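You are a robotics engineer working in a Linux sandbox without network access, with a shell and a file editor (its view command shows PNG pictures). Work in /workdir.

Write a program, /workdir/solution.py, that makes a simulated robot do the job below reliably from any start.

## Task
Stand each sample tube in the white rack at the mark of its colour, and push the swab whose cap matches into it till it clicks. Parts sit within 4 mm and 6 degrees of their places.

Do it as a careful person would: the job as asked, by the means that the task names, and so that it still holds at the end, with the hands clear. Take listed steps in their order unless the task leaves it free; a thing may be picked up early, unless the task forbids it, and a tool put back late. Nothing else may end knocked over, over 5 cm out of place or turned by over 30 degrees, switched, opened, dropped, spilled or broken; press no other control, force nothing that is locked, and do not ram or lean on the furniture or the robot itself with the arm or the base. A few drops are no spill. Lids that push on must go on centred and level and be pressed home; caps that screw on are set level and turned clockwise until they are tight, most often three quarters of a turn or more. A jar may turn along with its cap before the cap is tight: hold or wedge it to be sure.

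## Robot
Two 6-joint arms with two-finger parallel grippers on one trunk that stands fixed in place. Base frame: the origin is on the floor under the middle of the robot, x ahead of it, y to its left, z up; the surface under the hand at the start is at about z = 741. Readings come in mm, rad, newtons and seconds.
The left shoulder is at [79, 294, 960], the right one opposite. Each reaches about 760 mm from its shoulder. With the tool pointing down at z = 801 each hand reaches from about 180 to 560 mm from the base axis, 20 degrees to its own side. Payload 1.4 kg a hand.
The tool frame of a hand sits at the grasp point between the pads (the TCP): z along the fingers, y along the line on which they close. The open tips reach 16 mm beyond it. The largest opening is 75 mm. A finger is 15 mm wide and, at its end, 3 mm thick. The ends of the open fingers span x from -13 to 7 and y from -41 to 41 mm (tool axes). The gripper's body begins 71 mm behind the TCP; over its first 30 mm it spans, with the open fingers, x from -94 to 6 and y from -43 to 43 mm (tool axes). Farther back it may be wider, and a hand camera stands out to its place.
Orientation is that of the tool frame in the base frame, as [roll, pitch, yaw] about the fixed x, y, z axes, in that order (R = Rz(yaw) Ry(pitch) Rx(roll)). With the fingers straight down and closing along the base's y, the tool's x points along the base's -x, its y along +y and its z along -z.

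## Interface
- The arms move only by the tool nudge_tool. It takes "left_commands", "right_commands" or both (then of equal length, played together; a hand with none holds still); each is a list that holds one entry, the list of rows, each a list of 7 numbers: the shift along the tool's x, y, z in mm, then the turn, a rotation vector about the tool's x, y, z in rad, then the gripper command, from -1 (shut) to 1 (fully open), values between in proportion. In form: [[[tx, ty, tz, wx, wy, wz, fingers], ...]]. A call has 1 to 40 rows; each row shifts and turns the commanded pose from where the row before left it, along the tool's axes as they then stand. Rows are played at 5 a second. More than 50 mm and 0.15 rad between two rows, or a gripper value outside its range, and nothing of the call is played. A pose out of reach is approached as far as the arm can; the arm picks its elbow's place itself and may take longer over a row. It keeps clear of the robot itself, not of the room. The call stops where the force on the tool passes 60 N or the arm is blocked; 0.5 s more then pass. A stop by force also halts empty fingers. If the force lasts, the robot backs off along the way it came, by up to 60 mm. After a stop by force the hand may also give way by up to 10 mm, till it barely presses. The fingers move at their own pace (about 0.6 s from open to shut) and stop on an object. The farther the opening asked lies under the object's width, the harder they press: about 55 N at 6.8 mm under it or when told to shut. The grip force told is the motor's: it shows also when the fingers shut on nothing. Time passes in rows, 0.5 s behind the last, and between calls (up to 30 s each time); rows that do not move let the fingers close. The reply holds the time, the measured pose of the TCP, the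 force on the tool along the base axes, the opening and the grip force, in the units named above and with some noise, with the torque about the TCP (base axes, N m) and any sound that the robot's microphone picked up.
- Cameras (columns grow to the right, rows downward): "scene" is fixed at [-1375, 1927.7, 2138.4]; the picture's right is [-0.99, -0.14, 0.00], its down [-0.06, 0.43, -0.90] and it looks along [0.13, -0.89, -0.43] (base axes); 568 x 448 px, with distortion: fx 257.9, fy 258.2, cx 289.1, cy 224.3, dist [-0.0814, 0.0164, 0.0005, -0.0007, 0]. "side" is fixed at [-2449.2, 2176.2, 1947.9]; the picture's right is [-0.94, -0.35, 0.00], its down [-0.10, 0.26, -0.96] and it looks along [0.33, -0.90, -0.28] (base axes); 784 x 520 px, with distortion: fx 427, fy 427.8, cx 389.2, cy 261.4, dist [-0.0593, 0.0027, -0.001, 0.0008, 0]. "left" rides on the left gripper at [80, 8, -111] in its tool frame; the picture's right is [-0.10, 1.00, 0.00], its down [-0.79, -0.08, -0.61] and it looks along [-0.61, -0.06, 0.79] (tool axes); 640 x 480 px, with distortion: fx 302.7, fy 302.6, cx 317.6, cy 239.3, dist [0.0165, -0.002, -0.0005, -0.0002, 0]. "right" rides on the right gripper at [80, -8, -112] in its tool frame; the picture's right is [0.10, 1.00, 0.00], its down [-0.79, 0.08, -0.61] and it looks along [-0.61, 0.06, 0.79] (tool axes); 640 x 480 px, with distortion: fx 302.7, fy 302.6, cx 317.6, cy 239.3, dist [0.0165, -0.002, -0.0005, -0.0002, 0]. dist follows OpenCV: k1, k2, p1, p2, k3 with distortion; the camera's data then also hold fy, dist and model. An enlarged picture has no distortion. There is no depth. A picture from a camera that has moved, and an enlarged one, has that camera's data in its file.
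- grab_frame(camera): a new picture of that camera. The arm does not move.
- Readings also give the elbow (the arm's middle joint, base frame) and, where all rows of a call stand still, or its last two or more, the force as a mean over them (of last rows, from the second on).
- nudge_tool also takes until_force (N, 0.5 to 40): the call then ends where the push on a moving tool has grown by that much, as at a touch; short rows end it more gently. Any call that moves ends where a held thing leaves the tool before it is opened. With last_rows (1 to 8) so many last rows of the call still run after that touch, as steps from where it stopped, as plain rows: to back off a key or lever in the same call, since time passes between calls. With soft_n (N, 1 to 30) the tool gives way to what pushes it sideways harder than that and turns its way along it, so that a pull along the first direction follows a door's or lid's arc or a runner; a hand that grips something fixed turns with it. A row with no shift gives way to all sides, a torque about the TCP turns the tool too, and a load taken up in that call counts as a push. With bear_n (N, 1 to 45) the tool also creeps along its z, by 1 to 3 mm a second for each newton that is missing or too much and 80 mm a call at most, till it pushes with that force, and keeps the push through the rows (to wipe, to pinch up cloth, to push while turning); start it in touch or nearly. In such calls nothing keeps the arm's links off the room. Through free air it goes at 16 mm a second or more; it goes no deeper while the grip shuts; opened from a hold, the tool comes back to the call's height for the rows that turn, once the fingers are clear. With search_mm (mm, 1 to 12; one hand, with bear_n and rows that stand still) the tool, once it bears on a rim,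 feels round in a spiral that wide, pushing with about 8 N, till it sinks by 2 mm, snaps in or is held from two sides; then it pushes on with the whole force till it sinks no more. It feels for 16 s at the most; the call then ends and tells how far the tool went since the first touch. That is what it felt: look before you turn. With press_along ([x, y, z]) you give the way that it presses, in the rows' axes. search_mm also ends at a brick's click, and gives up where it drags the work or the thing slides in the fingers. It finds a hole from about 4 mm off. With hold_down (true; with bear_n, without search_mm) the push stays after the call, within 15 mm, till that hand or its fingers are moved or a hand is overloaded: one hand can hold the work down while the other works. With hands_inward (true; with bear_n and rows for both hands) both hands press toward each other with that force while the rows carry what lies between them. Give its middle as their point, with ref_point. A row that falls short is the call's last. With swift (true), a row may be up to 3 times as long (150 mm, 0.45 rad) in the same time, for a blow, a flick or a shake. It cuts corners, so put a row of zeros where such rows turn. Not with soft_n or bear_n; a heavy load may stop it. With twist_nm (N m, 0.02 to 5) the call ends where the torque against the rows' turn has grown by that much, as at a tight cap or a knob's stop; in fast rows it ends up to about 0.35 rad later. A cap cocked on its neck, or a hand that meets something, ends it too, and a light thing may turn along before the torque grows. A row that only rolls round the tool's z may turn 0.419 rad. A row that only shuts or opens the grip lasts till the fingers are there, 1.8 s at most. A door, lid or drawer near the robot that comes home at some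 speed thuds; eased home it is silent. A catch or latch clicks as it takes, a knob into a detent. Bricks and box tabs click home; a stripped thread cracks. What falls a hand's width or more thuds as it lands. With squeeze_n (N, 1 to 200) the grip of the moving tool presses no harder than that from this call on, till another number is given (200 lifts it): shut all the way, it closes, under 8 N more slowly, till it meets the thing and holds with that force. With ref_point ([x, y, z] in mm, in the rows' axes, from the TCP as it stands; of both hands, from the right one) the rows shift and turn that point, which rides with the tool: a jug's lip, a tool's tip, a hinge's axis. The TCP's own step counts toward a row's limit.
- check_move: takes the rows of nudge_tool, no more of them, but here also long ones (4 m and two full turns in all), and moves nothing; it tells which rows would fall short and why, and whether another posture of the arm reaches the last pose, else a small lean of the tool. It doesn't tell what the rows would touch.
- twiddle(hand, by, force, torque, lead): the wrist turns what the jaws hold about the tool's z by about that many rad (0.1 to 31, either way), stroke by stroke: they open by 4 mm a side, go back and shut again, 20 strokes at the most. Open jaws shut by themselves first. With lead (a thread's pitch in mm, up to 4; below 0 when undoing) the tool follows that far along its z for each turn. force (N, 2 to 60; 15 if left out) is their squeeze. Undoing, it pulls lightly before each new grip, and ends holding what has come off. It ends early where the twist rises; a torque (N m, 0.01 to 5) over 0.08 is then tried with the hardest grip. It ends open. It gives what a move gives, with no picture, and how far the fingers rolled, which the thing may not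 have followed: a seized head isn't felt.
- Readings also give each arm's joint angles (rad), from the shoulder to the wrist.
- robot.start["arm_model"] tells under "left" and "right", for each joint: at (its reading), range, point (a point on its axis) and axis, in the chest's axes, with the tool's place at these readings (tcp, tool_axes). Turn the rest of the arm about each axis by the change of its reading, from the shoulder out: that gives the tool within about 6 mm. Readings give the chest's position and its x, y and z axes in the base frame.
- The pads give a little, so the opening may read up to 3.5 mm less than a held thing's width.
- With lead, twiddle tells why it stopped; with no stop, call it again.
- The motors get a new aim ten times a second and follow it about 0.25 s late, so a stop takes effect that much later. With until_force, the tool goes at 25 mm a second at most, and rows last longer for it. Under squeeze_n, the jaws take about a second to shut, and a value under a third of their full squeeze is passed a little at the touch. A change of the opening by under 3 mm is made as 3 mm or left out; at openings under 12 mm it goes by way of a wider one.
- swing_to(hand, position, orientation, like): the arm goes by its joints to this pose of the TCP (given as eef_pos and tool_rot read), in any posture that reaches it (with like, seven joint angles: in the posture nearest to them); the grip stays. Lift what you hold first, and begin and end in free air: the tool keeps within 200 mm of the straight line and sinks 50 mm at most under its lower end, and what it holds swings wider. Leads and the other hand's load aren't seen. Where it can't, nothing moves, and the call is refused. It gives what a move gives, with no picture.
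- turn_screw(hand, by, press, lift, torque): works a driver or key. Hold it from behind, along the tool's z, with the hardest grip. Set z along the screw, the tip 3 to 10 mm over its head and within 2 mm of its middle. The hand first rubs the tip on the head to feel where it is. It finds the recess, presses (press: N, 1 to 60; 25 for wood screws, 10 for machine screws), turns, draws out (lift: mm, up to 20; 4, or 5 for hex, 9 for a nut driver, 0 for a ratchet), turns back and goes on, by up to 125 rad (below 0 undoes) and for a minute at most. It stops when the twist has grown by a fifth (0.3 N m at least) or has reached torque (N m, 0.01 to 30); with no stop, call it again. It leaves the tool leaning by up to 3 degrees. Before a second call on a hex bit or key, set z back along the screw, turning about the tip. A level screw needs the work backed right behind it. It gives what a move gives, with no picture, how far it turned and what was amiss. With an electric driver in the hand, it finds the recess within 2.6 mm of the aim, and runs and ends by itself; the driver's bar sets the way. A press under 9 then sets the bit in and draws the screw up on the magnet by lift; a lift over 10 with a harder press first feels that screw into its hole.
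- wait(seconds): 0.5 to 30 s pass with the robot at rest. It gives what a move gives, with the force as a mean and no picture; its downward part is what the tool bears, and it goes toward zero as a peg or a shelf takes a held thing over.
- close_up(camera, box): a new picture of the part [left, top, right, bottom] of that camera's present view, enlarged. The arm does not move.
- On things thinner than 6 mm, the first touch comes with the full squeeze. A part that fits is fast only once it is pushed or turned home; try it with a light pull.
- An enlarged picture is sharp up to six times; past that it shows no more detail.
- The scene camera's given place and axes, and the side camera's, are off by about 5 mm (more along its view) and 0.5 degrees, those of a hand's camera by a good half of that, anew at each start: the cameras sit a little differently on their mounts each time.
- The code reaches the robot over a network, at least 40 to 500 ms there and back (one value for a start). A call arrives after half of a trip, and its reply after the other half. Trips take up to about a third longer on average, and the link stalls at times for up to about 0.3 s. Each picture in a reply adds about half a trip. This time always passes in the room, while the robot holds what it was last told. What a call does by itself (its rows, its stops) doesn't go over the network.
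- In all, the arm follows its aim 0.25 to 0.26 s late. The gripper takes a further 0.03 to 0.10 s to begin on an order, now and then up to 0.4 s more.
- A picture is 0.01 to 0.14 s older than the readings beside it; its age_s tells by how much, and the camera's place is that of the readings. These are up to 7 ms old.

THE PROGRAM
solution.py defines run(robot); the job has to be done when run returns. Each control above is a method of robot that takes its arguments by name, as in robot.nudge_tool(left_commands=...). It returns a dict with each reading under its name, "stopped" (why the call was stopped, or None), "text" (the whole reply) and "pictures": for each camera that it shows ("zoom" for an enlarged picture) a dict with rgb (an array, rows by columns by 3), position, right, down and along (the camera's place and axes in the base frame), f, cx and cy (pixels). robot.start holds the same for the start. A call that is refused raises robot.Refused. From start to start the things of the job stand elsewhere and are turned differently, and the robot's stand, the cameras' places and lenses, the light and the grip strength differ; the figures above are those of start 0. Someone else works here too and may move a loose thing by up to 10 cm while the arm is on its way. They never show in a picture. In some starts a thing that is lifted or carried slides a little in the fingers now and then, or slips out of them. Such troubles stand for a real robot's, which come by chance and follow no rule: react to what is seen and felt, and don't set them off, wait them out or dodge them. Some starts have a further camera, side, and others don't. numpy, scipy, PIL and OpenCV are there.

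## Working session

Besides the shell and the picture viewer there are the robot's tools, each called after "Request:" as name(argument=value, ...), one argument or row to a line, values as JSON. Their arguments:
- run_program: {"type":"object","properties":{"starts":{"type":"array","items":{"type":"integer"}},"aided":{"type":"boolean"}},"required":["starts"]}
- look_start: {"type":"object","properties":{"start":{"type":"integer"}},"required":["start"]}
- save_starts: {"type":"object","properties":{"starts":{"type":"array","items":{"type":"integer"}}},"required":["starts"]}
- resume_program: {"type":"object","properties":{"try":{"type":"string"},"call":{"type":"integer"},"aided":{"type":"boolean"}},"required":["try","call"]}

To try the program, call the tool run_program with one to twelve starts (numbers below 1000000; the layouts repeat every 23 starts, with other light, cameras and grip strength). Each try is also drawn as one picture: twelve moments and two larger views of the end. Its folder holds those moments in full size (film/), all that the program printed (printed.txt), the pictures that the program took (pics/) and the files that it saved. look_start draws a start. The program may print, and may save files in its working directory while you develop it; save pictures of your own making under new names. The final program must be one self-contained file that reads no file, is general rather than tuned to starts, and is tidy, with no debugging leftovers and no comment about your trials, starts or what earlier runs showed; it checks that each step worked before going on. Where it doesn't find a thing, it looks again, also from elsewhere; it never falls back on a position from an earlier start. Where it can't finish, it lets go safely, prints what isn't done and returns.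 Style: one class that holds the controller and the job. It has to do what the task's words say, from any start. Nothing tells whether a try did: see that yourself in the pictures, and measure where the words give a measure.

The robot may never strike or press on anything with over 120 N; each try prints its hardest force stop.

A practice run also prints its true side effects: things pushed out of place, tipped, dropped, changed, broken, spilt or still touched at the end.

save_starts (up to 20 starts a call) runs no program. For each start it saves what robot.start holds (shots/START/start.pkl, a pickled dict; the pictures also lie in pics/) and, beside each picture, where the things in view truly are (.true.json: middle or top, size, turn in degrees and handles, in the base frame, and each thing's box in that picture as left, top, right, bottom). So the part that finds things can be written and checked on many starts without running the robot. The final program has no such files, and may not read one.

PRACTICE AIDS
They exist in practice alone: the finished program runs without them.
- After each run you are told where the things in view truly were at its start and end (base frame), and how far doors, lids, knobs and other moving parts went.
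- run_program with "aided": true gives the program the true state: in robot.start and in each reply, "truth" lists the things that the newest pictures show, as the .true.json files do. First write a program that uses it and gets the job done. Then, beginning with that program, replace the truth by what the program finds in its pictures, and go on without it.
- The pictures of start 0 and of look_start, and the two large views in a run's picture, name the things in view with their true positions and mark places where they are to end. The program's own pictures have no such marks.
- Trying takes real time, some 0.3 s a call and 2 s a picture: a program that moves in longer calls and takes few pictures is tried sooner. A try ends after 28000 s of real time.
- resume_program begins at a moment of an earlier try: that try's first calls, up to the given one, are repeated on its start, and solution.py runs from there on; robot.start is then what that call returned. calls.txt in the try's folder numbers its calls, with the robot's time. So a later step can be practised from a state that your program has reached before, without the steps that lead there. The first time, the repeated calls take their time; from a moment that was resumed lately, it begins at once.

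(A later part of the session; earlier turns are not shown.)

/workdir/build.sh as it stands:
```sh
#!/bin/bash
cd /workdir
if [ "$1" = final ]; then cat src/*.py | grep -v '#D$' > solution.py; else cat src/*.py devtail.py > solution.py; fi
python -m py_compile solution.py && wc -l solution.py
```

```bash
cd /workdir && cat src/e_job.py
```

```text
    # ------------------------------------------------------------ finding the things

    def look_from(self, arm, position, yaw, tilt):
        """A whole view from about this place, drawn back or leant out as far as the arm needs."""
        inward = unit((arm.points[0] - position) * [1, 1, 0])
        for pull, lean in product(range(0, 201, 25), (0, 8)):
            pose = frame(position + pull * inward, attitude(yaw, tilt + lean))
            if self.reaches(arm, [self.raised(arm, pose), pose]):
                break
        self.travel(arm, pose)
        return self.look(arm)

    def view_of(self, arm, point, yaw):
        """A whole view of a point from high up, heading for yaw."""
        position = np.r_[point[:2], 0] - turn(UP * np.radians(yaw)) @ [95, 0, 0] + UP * (self.table + 215)
        return self.look_from(arm, position, yaw, 24)

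    def survey(self):
        """Calibrate both hands on their fingertips and on the rack, and find the tubes and swabs."""
        views, mounted = [], set()
        for arm in self.arms:
            self.park(arm)
        for arm in self.arms:
            own = [self.make_view(arm, self.robot.start['pictures'][arm.name])]
            own[0].angles, own[0].opening = np.array(self.robot.start[f'{arm.name}_joint angles'])[JOINTS], 75.
            for x, y, yaw, tilt in ((320, 150, -15, 26), (270, 130, -15, 15), (360, 130, -10, 38), (320, 40, -25, 26),
                                    (330, 250, -30, 30), (280, -40, -30, 20), (400, 60, -20, 30)):
                own.append(self.look_from(arm, np.array([x, y * arm.side, 975.]), yaw * arm.side, tilt))
                if arm.name not in mounted and self.calibrate_mount(arm, own):
                    mounted.add(arm.name)
                self.find_rack(own[-1:])
                if arm.calibrated and arm.name in mounted:
                    break
            else:
                return False
            facing, near = np.degrees(self.state[4]), carry(self.rack, [0, 60 * arm.side, 0])
            yaw = (facing + self.radial(arm, near)) / 2
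            own.append(self.look_from(arm, near + UP * 60 - turn(UP * np.radians(yaw)) @ [10, 0, 0], yaw, 25))
            own.append(self.look_from(arm, carry(self.rack, [-110, 20 * arm.side, 0]) + UP * 190, facing - 42 * arm.side, 24))
            views += own[1:]
            note('survey', arm.name, [v.on_rack for v in own[1:]], self.state[:5], np.sqrt(self.doubt[0, 0]), (inverse(arm.told_mount) @ arm.mount)[:3, 3])  #D
        for item in self.items.values():
            if self.locate(item, views, self.stored_guesses(item, views), 4):
                item.holder = item.last = item.pose[:2, 3]
        return True

    def find_again(self, item):
        """Look for an item from ever more places. If it has moved with its holder, find the others in that, too."""
        side = 1 if item.kind == 'tube' else -1
        last = np.r_[carry(self.rack, [-30, 240 * side, 0])[:2] if item.last is None else item.last, 0]
        views, near = [], self.arms[int(last[1] < 0)]
        stands = [(near, last + [0, 50, 0], 10), (near, last - [0, 50, 0], -25 * near.side)]
        stands += [(self.arms[y < 0], np.array([x, y, 0.]), 0) for x, y in
                   sorted(product((330, 500), (-260, -90, 90, 260)), key=lambda spot: np.linalg.norm(spot - last[:2]))]
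        for arm, point, swing in stands:
            views.append(self.view_of(arm, point, self.radial(arm, point) + swing))
            guesses = chain(self.stored_guesses(item, views[-2:]), self.stray_guesses(item, views))
            if len(views) > 1 and self.locate(item, views, guesses, 17 - len(views)):
                break
        else:
            return False
        item.last = item.pose[:2, 3]
        stored = upright(item.pose) and abs(item.pose[2, 3] - self.table - item.stored * self.scale) < 8
        if stored and gaps(item.pose[None, :3, 3] * [1, 1, 0], self.obstacles()[:1])[0] > 0:
            for other in self.items.values():
                if other.kind == item.kind and not other.seated and (
                        other is item or self.locate(other, views, self.stored_guesses(other, views), 8)):
                    other.holder = other.last = other.pose[:2, 3]
        return True

    def sight(self, view, item, deviation, place=None):
        """Measure an item anew in a close view, near its last pose or upright at a place. Tells whether it showed."""
        prior = item.pose if place is None else frame(place)
        fallen, middle = not upright(prior), carry(prior, -UP * item.middle * self.scale)
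        covariance = spread([deviation, deviation, min(0.6 * deviation, 2.5)], [2, 2, 5] if fallen else 1)
        found = self.fit_item(view, item, prior, covariance, fallen)
        if found.share < 0.75:
            for pixel, _ in self.loose_patches(view, item):
                shift = on_level(view, pixel, middle[2]) - middle
                if np.linalg.norm(shift) < 6 + 2 * deviation * (1 + fallen):
                    others = [self.fit_item(view, item, prior, covariance, fallen, start=shifted(prior, shift))]
                    others += [self.stray_fit(view, item, middle + shift)] if fallen and deviation > 3 else []
                    found = max(found, *others, key=lambda fitted: fitted.score)
        note('sight', item.name, found.count, round(found.share, 2), found.pose[:3, 3] - prior[:3, 3], found.pose[:3, 3], np.degrees(found.pose[:2, 2]), view=view, item=item, pose=found.pose, free=fallen)  #D
        if found.score < 4 or found.count < 9:
            return False
        item.pose = found.pose if fallen else frame(found.pose[:3, 3])
        return True

    def measure_grip(self, view, free=True):
        """Measure how the held item sits in the fingers. Tells whether it showed there."""
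        arm, item = view.arm, view.arm.held
        covariance, fits = spread([2, 1, 2], [1.5, 3, 1.5], view.tool[:3, :3]), []
        for leans, slides, enough in (([0], [0], 0.85), ([-6, -3, 3, 6], [0], 0.75), (range(-30, 31, 3), [0, -7, 7, -14], 0)):
            for lean, slide in product(leans, slides):
                pose = view.tool @ frame(rotation=turn([0, np.radians(lean), 0])) @ arm.grip @ frame(UP * slide)
                fits.append(self.fit_item(view, item, pose, covariance, free))
                change = twist_to(view.tool @ arm.grip, fits[-1].pose)
                fits[-1].score -= 0.4 * np.linalg.norm(change[:3]) + 10 * np.linalg.norm(change[3:])
            found = max(fits, key=lambda f: f.score)
            if found.share > enough:
                break
        H = inverse(view.tool) @ found.pose; note('grip', item.name, found.count, round(found.share, 2), len(fits), H[:3, 3], 'lean', np.degrees([np.arctan2(-H[0, 2], -H[2, 2]), H[1, 2]]), 'w', self.width(arm), view=view, item=item, pose=found.pose, free=free)  #D
        if found.count < 10 or found.share < 0.45:
            return False
        arm.grip = inverse(view.tool) @ found.pose
        return True

    # ------------------------------------------------------------ the steps

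    def holds(self, arm):
        return abs(self.width(arm) - 2 * arm.held.radius * self.scale) < 4.5

    def check_grip(self, arm, free=True):
        """A close view in which the held item has been measured anew, or None if it is lost."""
        view = self.look(arm, True) if self.holds(arm) else None
        return view if view and self.measure_grip(view, free) else None

    def held_point(self, arm, depth):
        """Where the held item's axis is, so far under its top."""
        return carry(self.tool(arm) @ arm.grip, -UP * depth * self.scale)

    def bring(self, arm, depth, place, yaw, within):
        """Hold the item upright, with the point so far under its top at a place."""
        pose = self.holding(arm.grip, place + UP * depth * self.scale, yaw)
        return self.settle(arm, pose, carry(arm.grip, -UP * depth * self.scale), within)

    def let_go(self, arm):
        """Open the fingers a little and draw them up off the item."""
        item = arm.held
        item.pose = self.tool(arm) @ arm.grip if self.holds(arm) else None
        self.set_opening(arm, 2 * item.radius * self.scale + 12)
        arm.held = arm.grip = None
        self.lift(arm, 36)

    def set_down(self, arm, pose):
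        """Lower the held item into a pose, or until it touches something, and let go of it."""
        tool = pose @ inverse(arm.grip)
        self.travel(arm, self.raised(arm, tool, arm.grip, arm.held) if upright(pose) else shifted(tool, UP * 30))
        self.settle(arm, shifted(tool, UP * (self.tool(arm) - tool)[2, 3]), within=1.5)
        self.shift(arm, UP * (tool - self.tool(arm))[2, 3], 4., until_force=10)
        self.let_go(arm)

    def pick(self, item, plan):
        """Take an item as planned and lift it clear. Tells whether the hand holds it."""
        arm, fallen, across = plan.arm, not upright(item.pose), plan.tool[:3, 1]
        back = -plan.tool[:3, 2] if fallen else UP
        note('PICK', item.name, arm.name, round(np.degrees(np.arccos(-plan.grip[2, 2]))), plan.via is not None and (plan.via[:3, 3], plan.via[:3, 2]), round(getattr(plan, 'put', 0)), getattr(plan, 'info', ''))  #D

        def over(height):
            """The planned pose of the tool, drawn back so far, made to suit the item as it was last seen."""
            axis = item.pose[:3, 2]
            rotation = turn(np.cross(unit(axis - across * (axis @ across)), axis)) @ plan.tool[:3, :3]
            return frame(carry(item.pose, -UP * plan.depth) + back * height - rotation @ carry(plan.grip, -UP * plan.depth), rotation)

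        if not self.travel(arm, over(42), plan.opening) and np.linalg.norm((self.tool(arm) - over(42))[:3, 3]) > 20:
            note('TROUBLE travel', item.name)  #D
            return False
        if not self.sight(self.look(arm, True), item, 8):
            note('TROUBLE not there', item.name)  #D
            item.missed.append(item.pose[:3, 3])
            item.pose = None
            return False
        item.seated = self.at_seat(item)
        if item.seated or fallen and np.linalg.norm(twist_to(plan.tool, over(0)) * [1, 1, 1, 60, 60, 60]) > 18:
            note('TROUBLE elsewhere', item.name)  #D
            return False
        self.settle(arm, over(30), within=1.5)
        if fallen and self.sight(self.look(arm, True), item, 2):
            self.settle(arm, over(16), within=1.)
        self.shift(arm, (over(2) - self.tool(arm))[:3, 3], 5., until_force=14)
        seen = self.sight(self.look(arm, True), item, 1.5) or fallen
        if not seen or (self.tool(arm) - over(0))[:3, 3] @ back > 9:
            note('TROUBLE at grasp', item.name, seen, (self.tool(arm) - over(0))[:3, 3])  #D
            self.shift(arm, 40 * back)
            return False
        self.settle(arm, over(0), within=1.5 if fallen else 0.8)
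        arm.held, arm.grip, arm.source = item, inverse(self.tool(arm)) @ item.pose, item.pose
        self.set_opening(arm, 0., squeeze_n=30 if item.kind == 'tube' else 50)
        if not self.holds(arm):
            note('TROUBLE no hold', item.name, self.width(arm))  #D
            self.let_go(arm)
            return False
        arm.grip[1, 3], item.pose = 0., None
        if fallen:
            self.shift(arm, 25 * back + 30 * UP)
        else:
            self.lift(arm, (self.raised(arm, self.tool(arm), arm.grip, item) - self.tool(arm))[2, 3])
        return True

    def stand_tube(self, arm, yaw):
        """Lower the held tube into its hole until it stands on the bottom. Tells whether it does."""
        tube, length = arm.held, TUBE_LENGTH

        def miss():
            return self.held_point(arm, length) - self.hole(tube.colour)

        self.travel(arm, self.holding(arm.grip, self.hole(tube.colour) + UP * (20 + length * self.scale), yaw))
        for height in (20, 4, 4, 4, 4):
            self.bring(arm, length, self.hole(tube.colour) + UP * height, yaw, 4 if height > 4 else 0.7)
            if not self.check_grip(arm):
                return False
            note('over', height, miss(), self.state[:4])  #D
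            if height == 4 and np.linalg.norm(miss()[:2]) < 1.2:
                break
        for _ in range(3):
            self.shift(arm, UP * (-45 - miss()[2]), 3., until_force=10, rest=0)
            if not self.check_grip(arm, False):
                return False
            note('in', miss(), miss()[2] / self.scale)  #D
            if miss()[2] < -28 * self.scale and np.linalg.norm(miss()[:2]) < 8:
                self.let_go(arm)
                return self.sight(self.look(arm, True), tube, 2, self.seat(tube))
            if miss()[2] > -2:
                break
        self.lift(arm, 25 - miss()[2])
        return False

    def lead_swab(self, arm, yaw, bias):
        """Lead the held swab into its tube until the cap rests on the rim. Tells whether it does."""
        swab, tube = arm.held, self.items['tube', arm.held.colour]
        back, lean = turn(UP * np.radians(yaw)) @ [-1, 0, 0], np.zeros(3)

        def mouth():
            return self.seat(tube) + lean

        def miss(depth):
            return self.held_point(arm, depth) - mouth()

        def check(free):
            view = self.check_grip(arm, free)
            if view and self.sight(view, tube, 2.5, self.seat(tube) if view.on_rack else mouth()):
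                lean[:] = tube.pose[:3, 3] - self.seat(tube)
            return view

        # The camera of a leaning hand sees the rack only from further back.
        distance = np.clip(260 * -arm.grip[0, 2] - 70, 40, 140)
        above = self.holding(arm.grip, mouth() + distance * back + UP * (12 + SWAB_LENGTH * self.scale), yaw)
        self.travel(arm, above)
        if not check(True):
            return False
        for aside, height in ((30, 12), (bias, 6), (bias, 6), (bias, 6)):
            self.bring(arm, SWAB_LENGTH, mouth() + aside * back + UP * height, yaw, 4 if height > 6 else 0.7)
            if not check(True):
                return False
            note('over', aside, miss(SWAB_LENGTH), lean)  #D
            if np.linalg.norm((miss(SWAB_LENGTH) - bias * back)[:2]) < 1.3:
                break
        self.shift(arm, UP * (-12 - miss(SWAB_LENGTH)[2]), 4., rest=2)
        note('dip', miss(SWAB_LENGTH), self.reply[f'{arm.name}_ft_force']); self.look(arm, True)  #D
        if miss(SWAB_LENGTH)[2] < -6:
            self.shift(arm, UP * 5 - miss(PLUG_END), 4., until_force=12)
            for aside in (0, 0, -2, 2, -3.5, 3.5):
                if not check(False) or not upright(self.tool(arm) @ arm.grip, 11):
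                    break
                self.settle(arm, shifted(self.tool(arm), aside * back + UP * 3 - miss(PLUG_END)))
                self.shift(arm, UP * (-1.5 - miss(CAP_HEIGHT)[2]), 3.)
                inside = check(False) and miss(CAP_HEIGHT)[2] < 4 and np.linalg.norm(miss(CAP_HEIGHT)[:2]) < 5
                note('plug', miss(CAP_HEIGHT), np.degrees((self.tool(arm) @ arm.grip)[:2, 2]), self.reply[f'{arm.name}_ft_force'])  #D
                if inside or self.clicked:
                    self.let_go(arm)
                    return self.sight(self.look(arm, True), swab, 2, self.seat(swab)) or self.clicked
                note('TROUBLE plug')  #D
                self.lift(arm, 13)
        self.lift(arm, 20 - miss(SWAB_LENGTH)[2])
        return False

    def press_home(self, swab):
        """Press on the cap with the shut fingertips, ever harder, until it clicks. Tells whether it did."""
        for tilt, arm in product(range(10, 50, 3), sorted(self.arms, key=lambda arm: arm.parked)):
            grip, yaw = frame([4.5, 0, 16], attitude(0, tilt).T), self.radial(arm, self.seat(swab))
            if self.reaches(arm, [self.holding(grip, self.seat(swab) + UP * 16, yaw)]):
                break
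        note('PRESS', swab.name, arm.name, tilt, round(yaw))  #D
        self.clicked = False
        self.travel(arm, self.holding(grip, self.seat(swab) + UP * 16, yaw), 0.)
        for height, within in ((7, 1.), (3, 0.7)):
            if not self.sight(self.look(arm, True), swab, 1.5, self.seat(swab)):
                return self.clicked
            self.settle(arm, self.holding(grip, swab.pose[:3, 3] + UP * height, yaw), grip[:3, 3], within)
        touch = shifted(arm.command, UP * (swab.pose[2, 3] - (self.tool(arm) @ grip)[2, 3]))
        angles = solve(arm, touch, self.angles(arm))[0]
        give, level = -forward(arm, angles)[1][2] / JOINT_STIFFNESS, self.reading(arm)[2, 3]

        def pressing(force):
            """The command with which the soft joints press straight down with this force."""
            return forward(arm, angles + force * give)[0]

        for force in range(5, 51, 5):
            through = self.play(arm, [pressing(force)], 6., 2)
            note('p', force, self.reading(arm)[2, 3] - level, self.reply.get(f'{arm.name}_mean force'), self.clicked)  #D
            if self.clicked or not through or level - self.reading(arm)[2, 3] > 10 + 0.6 * force:
                break
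        if through:
            self.play(arm, [pressing(force / 2), touch], 12., 0)
        self.shift(arm, UP * 20)
        return self.clicked

    def at_seat(self, item):
        return upright(item.pose) and np.linalg.norm((item.pose[:3, 3] - self.seat(item)) * [0.6, 0.6, 1]) < 5

    def fetch(self, item):
        """One try to get an item into a hand so that it can be seated. Gives the arm that holds it, or None."""
        plan = self.plan_upright(item) if upright(item.pose) else self.plan_fallen(item)
        if plan is None:
            note('TROUBLE no plan', item.name)  #D
            item.missed.append(item.pose[:3, 3])
            item.pose = None
        if plan is None or not self.pick(item, plan):
            item.failures += 1
        elif plan.via is None or not self.holds(plan.arm):
            return plan.arm
        else:
            rotation = (plan.via @ inverse(plan.grip) @ plan.arm.grip)[:3, :3]
            self.set_down(plan.arm, frame(plan.via[:3, 3], aligned(rotation, plan.via[:3, 2])))
        return None

    def deliver(self, item):
        """Bring an item to its place in the rack, trying again after each mishap."""
        arm, self.clicked = None, False
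        for bias in (0, 0, -2, 2) * 3:
            if arm is None:
                if item.seated or item.pose is None and not self.find_again(item):
                    return
                arm = self.fetch(item)
                if arm is None:
                    continue
            self.check_grip(arm)
            heading = self.holds(arm) and self.seating(arm, item, arm.grip, (15, 5, -5, -20))
            if heading:
                item.seated = self.stand_tube(arm, heading[0]) if item.kind == 'tube' else self.lead_swab(arm, heading[0], bias)
                item.clicked = self.clicked
                if item.seated:
                    return
                item.pose = None
            elif self.holds(arm):
                self.set_down(arm, arm.source)
            note('TROUBLE finish', item.name, bool(heading))  #D
            if not (arm.held and self.holds(arm)):
                note('LOST', item.name, self.width(arm))  #D
                arm.held = arm.grip = None
                arm = None
        if arm:
            self.set_down(arm, arm.source)

    def work(self):
        """All tubes, then all swabs, each kind from the near end of its holder on; then the clicks."""
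        for kind, arm in zip(KINDS, self.arms):
            items = [item for item in self.items.values() if item.kind == kind and not item.seated]
            items.sort(key=lambda item: np.inf if item.pose is None else np.linalg.norm(item.pose[:3, 3] - arm.points[0]))
            for item in items:
                if kind == 'tube' or self.items['tube', item.colour].seated:
                    self.deliver(item)
        for colour in self.order:
            swab = self.items['swab', colour]
            if swab.seated and not swab.clicked:
                swab.clicked = any(self.press_home(swab) for _ in range(3))

    def run(self):
        try:
            if self.survey():
                self.work()
        except self.robot.Refused as refusal:
            print(f'A move was refused: {refusal}')
        for arm in self.arms:
            if arm.held:
                self.set_down(arm, arm.source)
            self.park(arm)
        for item in self.items.values():
            if not item.seated:
                print(f'Not done: the {item.name} is not in its place.')
            elif item.kind == 'swab' and not item.clicked:
                print(f'Not done: the {item.name} is in its tube but has not clicked.')


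def run(robot):
    Job(robot).run()
```

```bash
cd /workdir && python drops.py 019 2>&1 | tail -40; cat seg.sh; cat inject.py; cat devtail.py; ls runs | tail -10
```

```text
019_start73 blue tube | 75:drop[498,19,892] 77:!finish L @30[652,-28,753][0.3,-0.9,-0.0] 115:Vl(135,77,0,13,(15.4)) 144:Dr(58,13,0,13,(12.2)) 
019_start73 purple tube | 183:drop[441,296,958] 183:!finish L @32[433,309,842][-0.0,-0.0,1.0] 193:Dl31 215:!finish 
019_start73 blue swab | 298:drop[417,-3,954] 298:!finish L @29[408,-72,765][-0.4,0.9,0.1] 311:Dr(42,8,0,13,(51.8)) 
019_start73 purple swab | 453:drop[440,-34,957] 453:!finish L @25[443,40,751][0.1,1.0,-0.1] 492:Vl(-90,8,165,13,(6.4)) 515:Dl(53,8,0,13,(16.4)) 
019_start75 blue tube | 74:drop[502,-55,876] 74:!finish L @21[522,116,743][0.9,-0.5,-0.1] 141:Vl(105,60,0,13,(10.9)) 161:Dr(63,13,0,13,(10.0)) 
019_start75 red tube | 239:drop[507,201,933] 239:!finish L @31[508,199,828][-0.0,0.0,1.0] 247:Dl25 
019_start75 blue swab | 320:drop[459,-66,943] 320:!finish L @34[377,-22,740][-0.8,0.6,-0.0] 330:Dr(53,8,0,13,(65.2)) 
019_start75 green swab | 432:drop[429,-23,941] 432:!finish L @21[432,9,739][-0.3,0.9,-0.1] 442:Dr(63,8,345,7,(14.3)) 
019_start78 red tube | 97:drop[393,355,924] 97:!finish L @20[416,356,821][-0.0,0.0,1.0] 105:Dl25 
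019_start78 green tube | 144:drop[401,124,861] 145:!finish L @33[340,275,739][-0.8,-0.6,0.0] 188:Vl(-90,13,165,13,(16.1)) 208:Dl(53,13,0,13,(24.8)) 
019_start78 green swab | 358:drop[396,-74,955] 358:!finish L @16[403,-88,832][-0.1,-0.1,1.0] 370:Dr25 399:!plug 403:!plug 
019_start78 yellow swab | 469:drop[342,132,936] 469:!finish L @19[351,26,738][0.8,-0.6,-0.1] 505:Vr(-90,8,180,13,(23.2)) 525:Dl(63,8,15,13,(24.9)) 
019_start80 blue tube | 61:drop[314,222,929] 61:!finish L @29[310,224,828][-0.0,0.0,1.0] 69:Dl25 
019_start80 red tube | 142:drop[396,230,932] 142:!finish L @26[393,228,822][-0.0,0.0,1.0] 150:Dl25 
019_start80 red swab | 261:drop[380,66,940] 261:!finish L @38[340,54,745][0.8,0.6,-0.0] 318:Vl(-90,8,180,13,(8.3)) 340:Dr(63,8,345,13,(27.3)) 
019_start80 purple swab | 425:drop[383,-101,937] 425:!finish L @52[282,-107,745][-1.0,-0.1,-0.0] 489:Vr(-90,8,180,13,(32.3)) 508:Dl(63,8,0,13,(84.2)) 
019_start92 blue tube | 63:drop[428,8,885] 63:!finish L @37[361,178,748][0.3,-0.9,0.0] 123:Vl(90,30,0,13,(17.2)) 145:Dl(58,13,15,13,(26.9)) 
019_start92 purple tube | 189:drop[422,-40,890] 189:!finish L @41[443,-136,752][-1.0,-0.1,0.0] 231:Vl(-90,13,210,7,(1.7)) 254:Dl(53,13,0,13,(23.1)) 
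019_start92 blue swab | 350:drop[392,3,949] 350:!finish L @24[321,-189,852][-0.0,-0.0,1.0] 360:Dr25 
019_start92 purple swab | 499:drop[446,-180,974] 499:!finish L @21[448,-175,852][0.0,-0.0,1.0] 507:Dr25 
019_start93 blue tube | 65:drop[374,257,934] 65:!finish L @29[379,267,825][-0.0,0.0,1.0] 73:Dl25 
019_start93 green tube | 158:drop[487,212,932] 158:!finish L @28[491,222,824][-0.0,-0.0,1.0] 166:Dl25 
019_start93 purple swab | 311:drop[396,-198,953] 311:!finish L @19[409,-187,834][-0.1,-0.1,1.0] 319:Dr25 333:!finish L @18[431,-155,738][-0.9,-0.4,0.1] 390:!noplan 
019_start93 yellow swab | 440:drop[387,13,933] 440:!finish L @21[370,188,747][0.6,-0.8,0.1] 509:Vl(90,8,0,13,(26.4)) 533:Dl(53,8,0,13,(37.5)) 
#!/bin/bash
awk -v a=$2 -v b=$3 '{n=substr($1,2)+0} n>=a && n<=b' /workdir/runs/$1/notes.txt | grep -v -E "${4:-NOTHING}" | cut -c1-${5:-170}

# ---- injected drops
_N0=Job.nudge; _INJ={}
def _nudge(self, arm, rows, **options):
    if not _INJ:
        rng=np.random.default_rng(int(abs(self.robot.start['left_eef_pos'][0]*10+self.robot.start['pictures']['left']['f']*100))+SEED)
        keys=list(self.items); chosen=list(rng.permutation(5)[:NDROP])+list(5+rng.permutation(5)[:NDROP])
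        for i,k in enumerate(keys): _INJ[k]=rng.uniform(0.1,1) if i in chosen else None
    item=arm.held; key=item and (item.kind,item.colour)
    if item and _INJ[key] is not None and arm.opening==0 and self.holds(arm):
        if not hasattr(item,'left'): item.left=_INJ[key]*(170+np.linalg.norm((self.seat(item)-arm.source[:3,3])[:2]))
        for i,row in enumerate(rows):
            item.left-=np.linalg.norm(row[:3])
            if item.left<0:
                _INJ[key]=None; g=(self.width(arm)+5)/37.5-1
                cmd=[[*map(float,r),-1. if j<i else g] for j,r in enumerate(rows)]
                self.reply=self.call('nudge_tool',**{f'{arm.name}_commands':[cmd]},**options); ok=not self.reply['stopped'] and 'stopped in row' not in self.reply['text']
                item.last=self.reading(arm)[:2,3]
                self.reply=self.call('nudge_tool',**{f'{arm.name}_commands':[[[0.]*6+[-1.]]*4]})
                note('DROP',item.name,self.reading(arm)[:3,3],i,len(rows))
                return ok
    return _N0(self,arm,rows,**options)
Job.nudge=_nudge
Job.press_home=lambda self,swab: True

# ---- development wrapper
import pickle as _pickle, traceback as _traceback
np.set_printoptions(precision=2, suppress=True, linewidth=200)
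_LOG, _NOTES, _OUT, _JOB = [], [], [], []
def note(*words, quiet=False, view=None, item=None, pose=None, free=None):
    if words[0] == 'reply':
        if not words[1] and not words[2]: return
    t = _JOB[0].reply['time_s'] if _JOB else 0
    line = f'[{len(_LOG) - 1} {t:.0f}s] ' + ' '.join(str(w) for w in words)
    _OUT.append(line)
    if view is not None: _NOTES.append(dict(call=len(_LOG) - 1, tag=words[0], kind=item.kind, colour=item.colour, pose=pose, free=free, camera=view.camera, tool=view.tool, scale=_JOB[0].scale, rack=_JOB[0].rack, order=_JOB[0].order, opening=view.opening))
class _Proxy:
    def __init__(s, robot): s.r = robot; s.start = robot.start; s.Refused = robot.Refused; s.rec('start', {}, robot.start)
    def rec(s, name, kw, o):
        d = {k: v for k, v in o.items() if k != 'pictures'}
        d['pictures'] = {c: {a: (cv2.imencode('.jpg', b[:, :, ::-1], [cv2.IMWRITE_JPEG_QUALITY, 98, cv2.IMWRITE_JPEG_SAMPLING_FACTOR, cv2.IMWRITE_JPEG_SAMPLING_FACTOR_444])[1] if a == 'rgb' else b) for a, b in p.items()} for c, p in (o.get('pictures') or {}).items() if c not in ('scene', 'side')}
        _LOG.append((name, kw, d))
    def __getattr__(s, name):
        def call(**kw):
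            o = getattr(s.r, name)(**kw); s.rec(name, kw, o); return o
        return call
def run(robot):
    try:
        _JOB.append(Job(_Proxy(robot))); _JOB[0].run()
    except Exception:
        _OUT.append(_traceback.format_exc()); print(_traceback.format_exc()[-400:])
    finally:
        _pickle.dump(_LOG, open('log.pkl', 'wb')); _pickle.dump(_NOTES, open('notes.pkl', 'wb')); open('notes.txt', 'w').write('\n'.join(_OUT) + '\n')
        print('done:', sum(i.seated and (i.kind == 'tube' or i.clicked) for i in _JOB[0].items.values()), 'troubles', sum('TROUBLE' in l for l in _OUT), 'lost', sum('LOST' in l for l in _OUT))
017_start78
017_start80
017_start92
018_start0
019_start73
019_start75
019_start78
019_start80
019_start92
019_start93
```

```bash
cd /workdir && ./seg.sh 019_start93 311 400 'settle' 220
```

```text
[311 560s] DROP purple swab [ 396.5 -197.6  953.2] 11 21
[311 560s] TROUBLE finish purple swab False
[311 560s] LOST purple swab 0.0
[317 568s] store purple swab 19 (array([ 409.  , -186.73,  834.07]), array([-0.11, -0.05,  0.99])) 4
[317 568s] store yellow swab 15 (array([ 446.17, -190.93,  837.05]), array([-0., -0.,  1.])) 2
[319 568s] PICK purple swab right 25 False 7 
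[322 575s] sight purple swab 31 0.97 [-2.76 -1.56  2.76] [ 406.25 -188.29  836.84] [-0.01 -0.17]
[325 580s] sight purple swab 24 0.75 [0.25 0.13 0.1 ] [ 406.5  -188.16  836.94] [ 0.47 -0.43]
[330 592s] grip purple swab 40 0.87 1 [-2.31  0.07 -1.87] lean [24.88 -0.51] w 15.2
[333 594s] reply ['heard: thud', 'stopped in row 10 (right hand): the held thing left the tool; the commanded pose is now the measured one'] None
[333 597s] TROUBLE finish purple swab True
[333 597s] LOST purple swab 0.0
[339 606s] store purple swab 0 False 0
[342 611s] store purple swab 0 False 0
[345 616s] store purple swab 18 (array([ 430.85, -155.2 ,  738.32]), array([-0.93, -0.36,  0.05])) 2
[390 623s] TROUBLE no plan purple swab
[396 652s] store purple swab 0 False 0
[399 657s] store purple swab 0 False 0
```

```bash
cd /workdir && sed -n 338,348p runs/019_start93/calls.txt | cut -c1-120; python show.py 019_start93 "[342,345]" "cols=2,k=1" 
```

```text
338 605.9 s nudge_tool
339 606.3 s grab_frame
340 607.6 s nudge_tool
341 610.7 s nudge_tool
342 611.0 s grab_frame
343 612.4 s nudge_tool
344 615.8 s nudge_tool
345 616.2 s grab_frame
346 618.9 s nudge_tool
347 623.4 s nudge_tool
348 624.2 s check_move
```

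View /workdir/tmp/s.png

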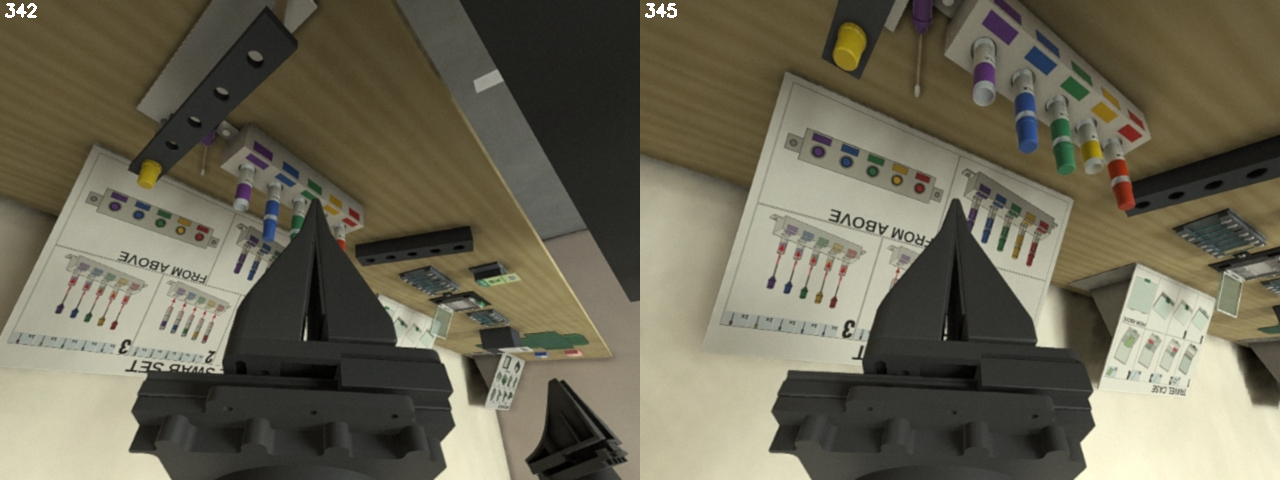

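```bash
cd /workdir && cp -r src tmp/src_v4 && ./build.sh
```

```text
1300 solution.py
```

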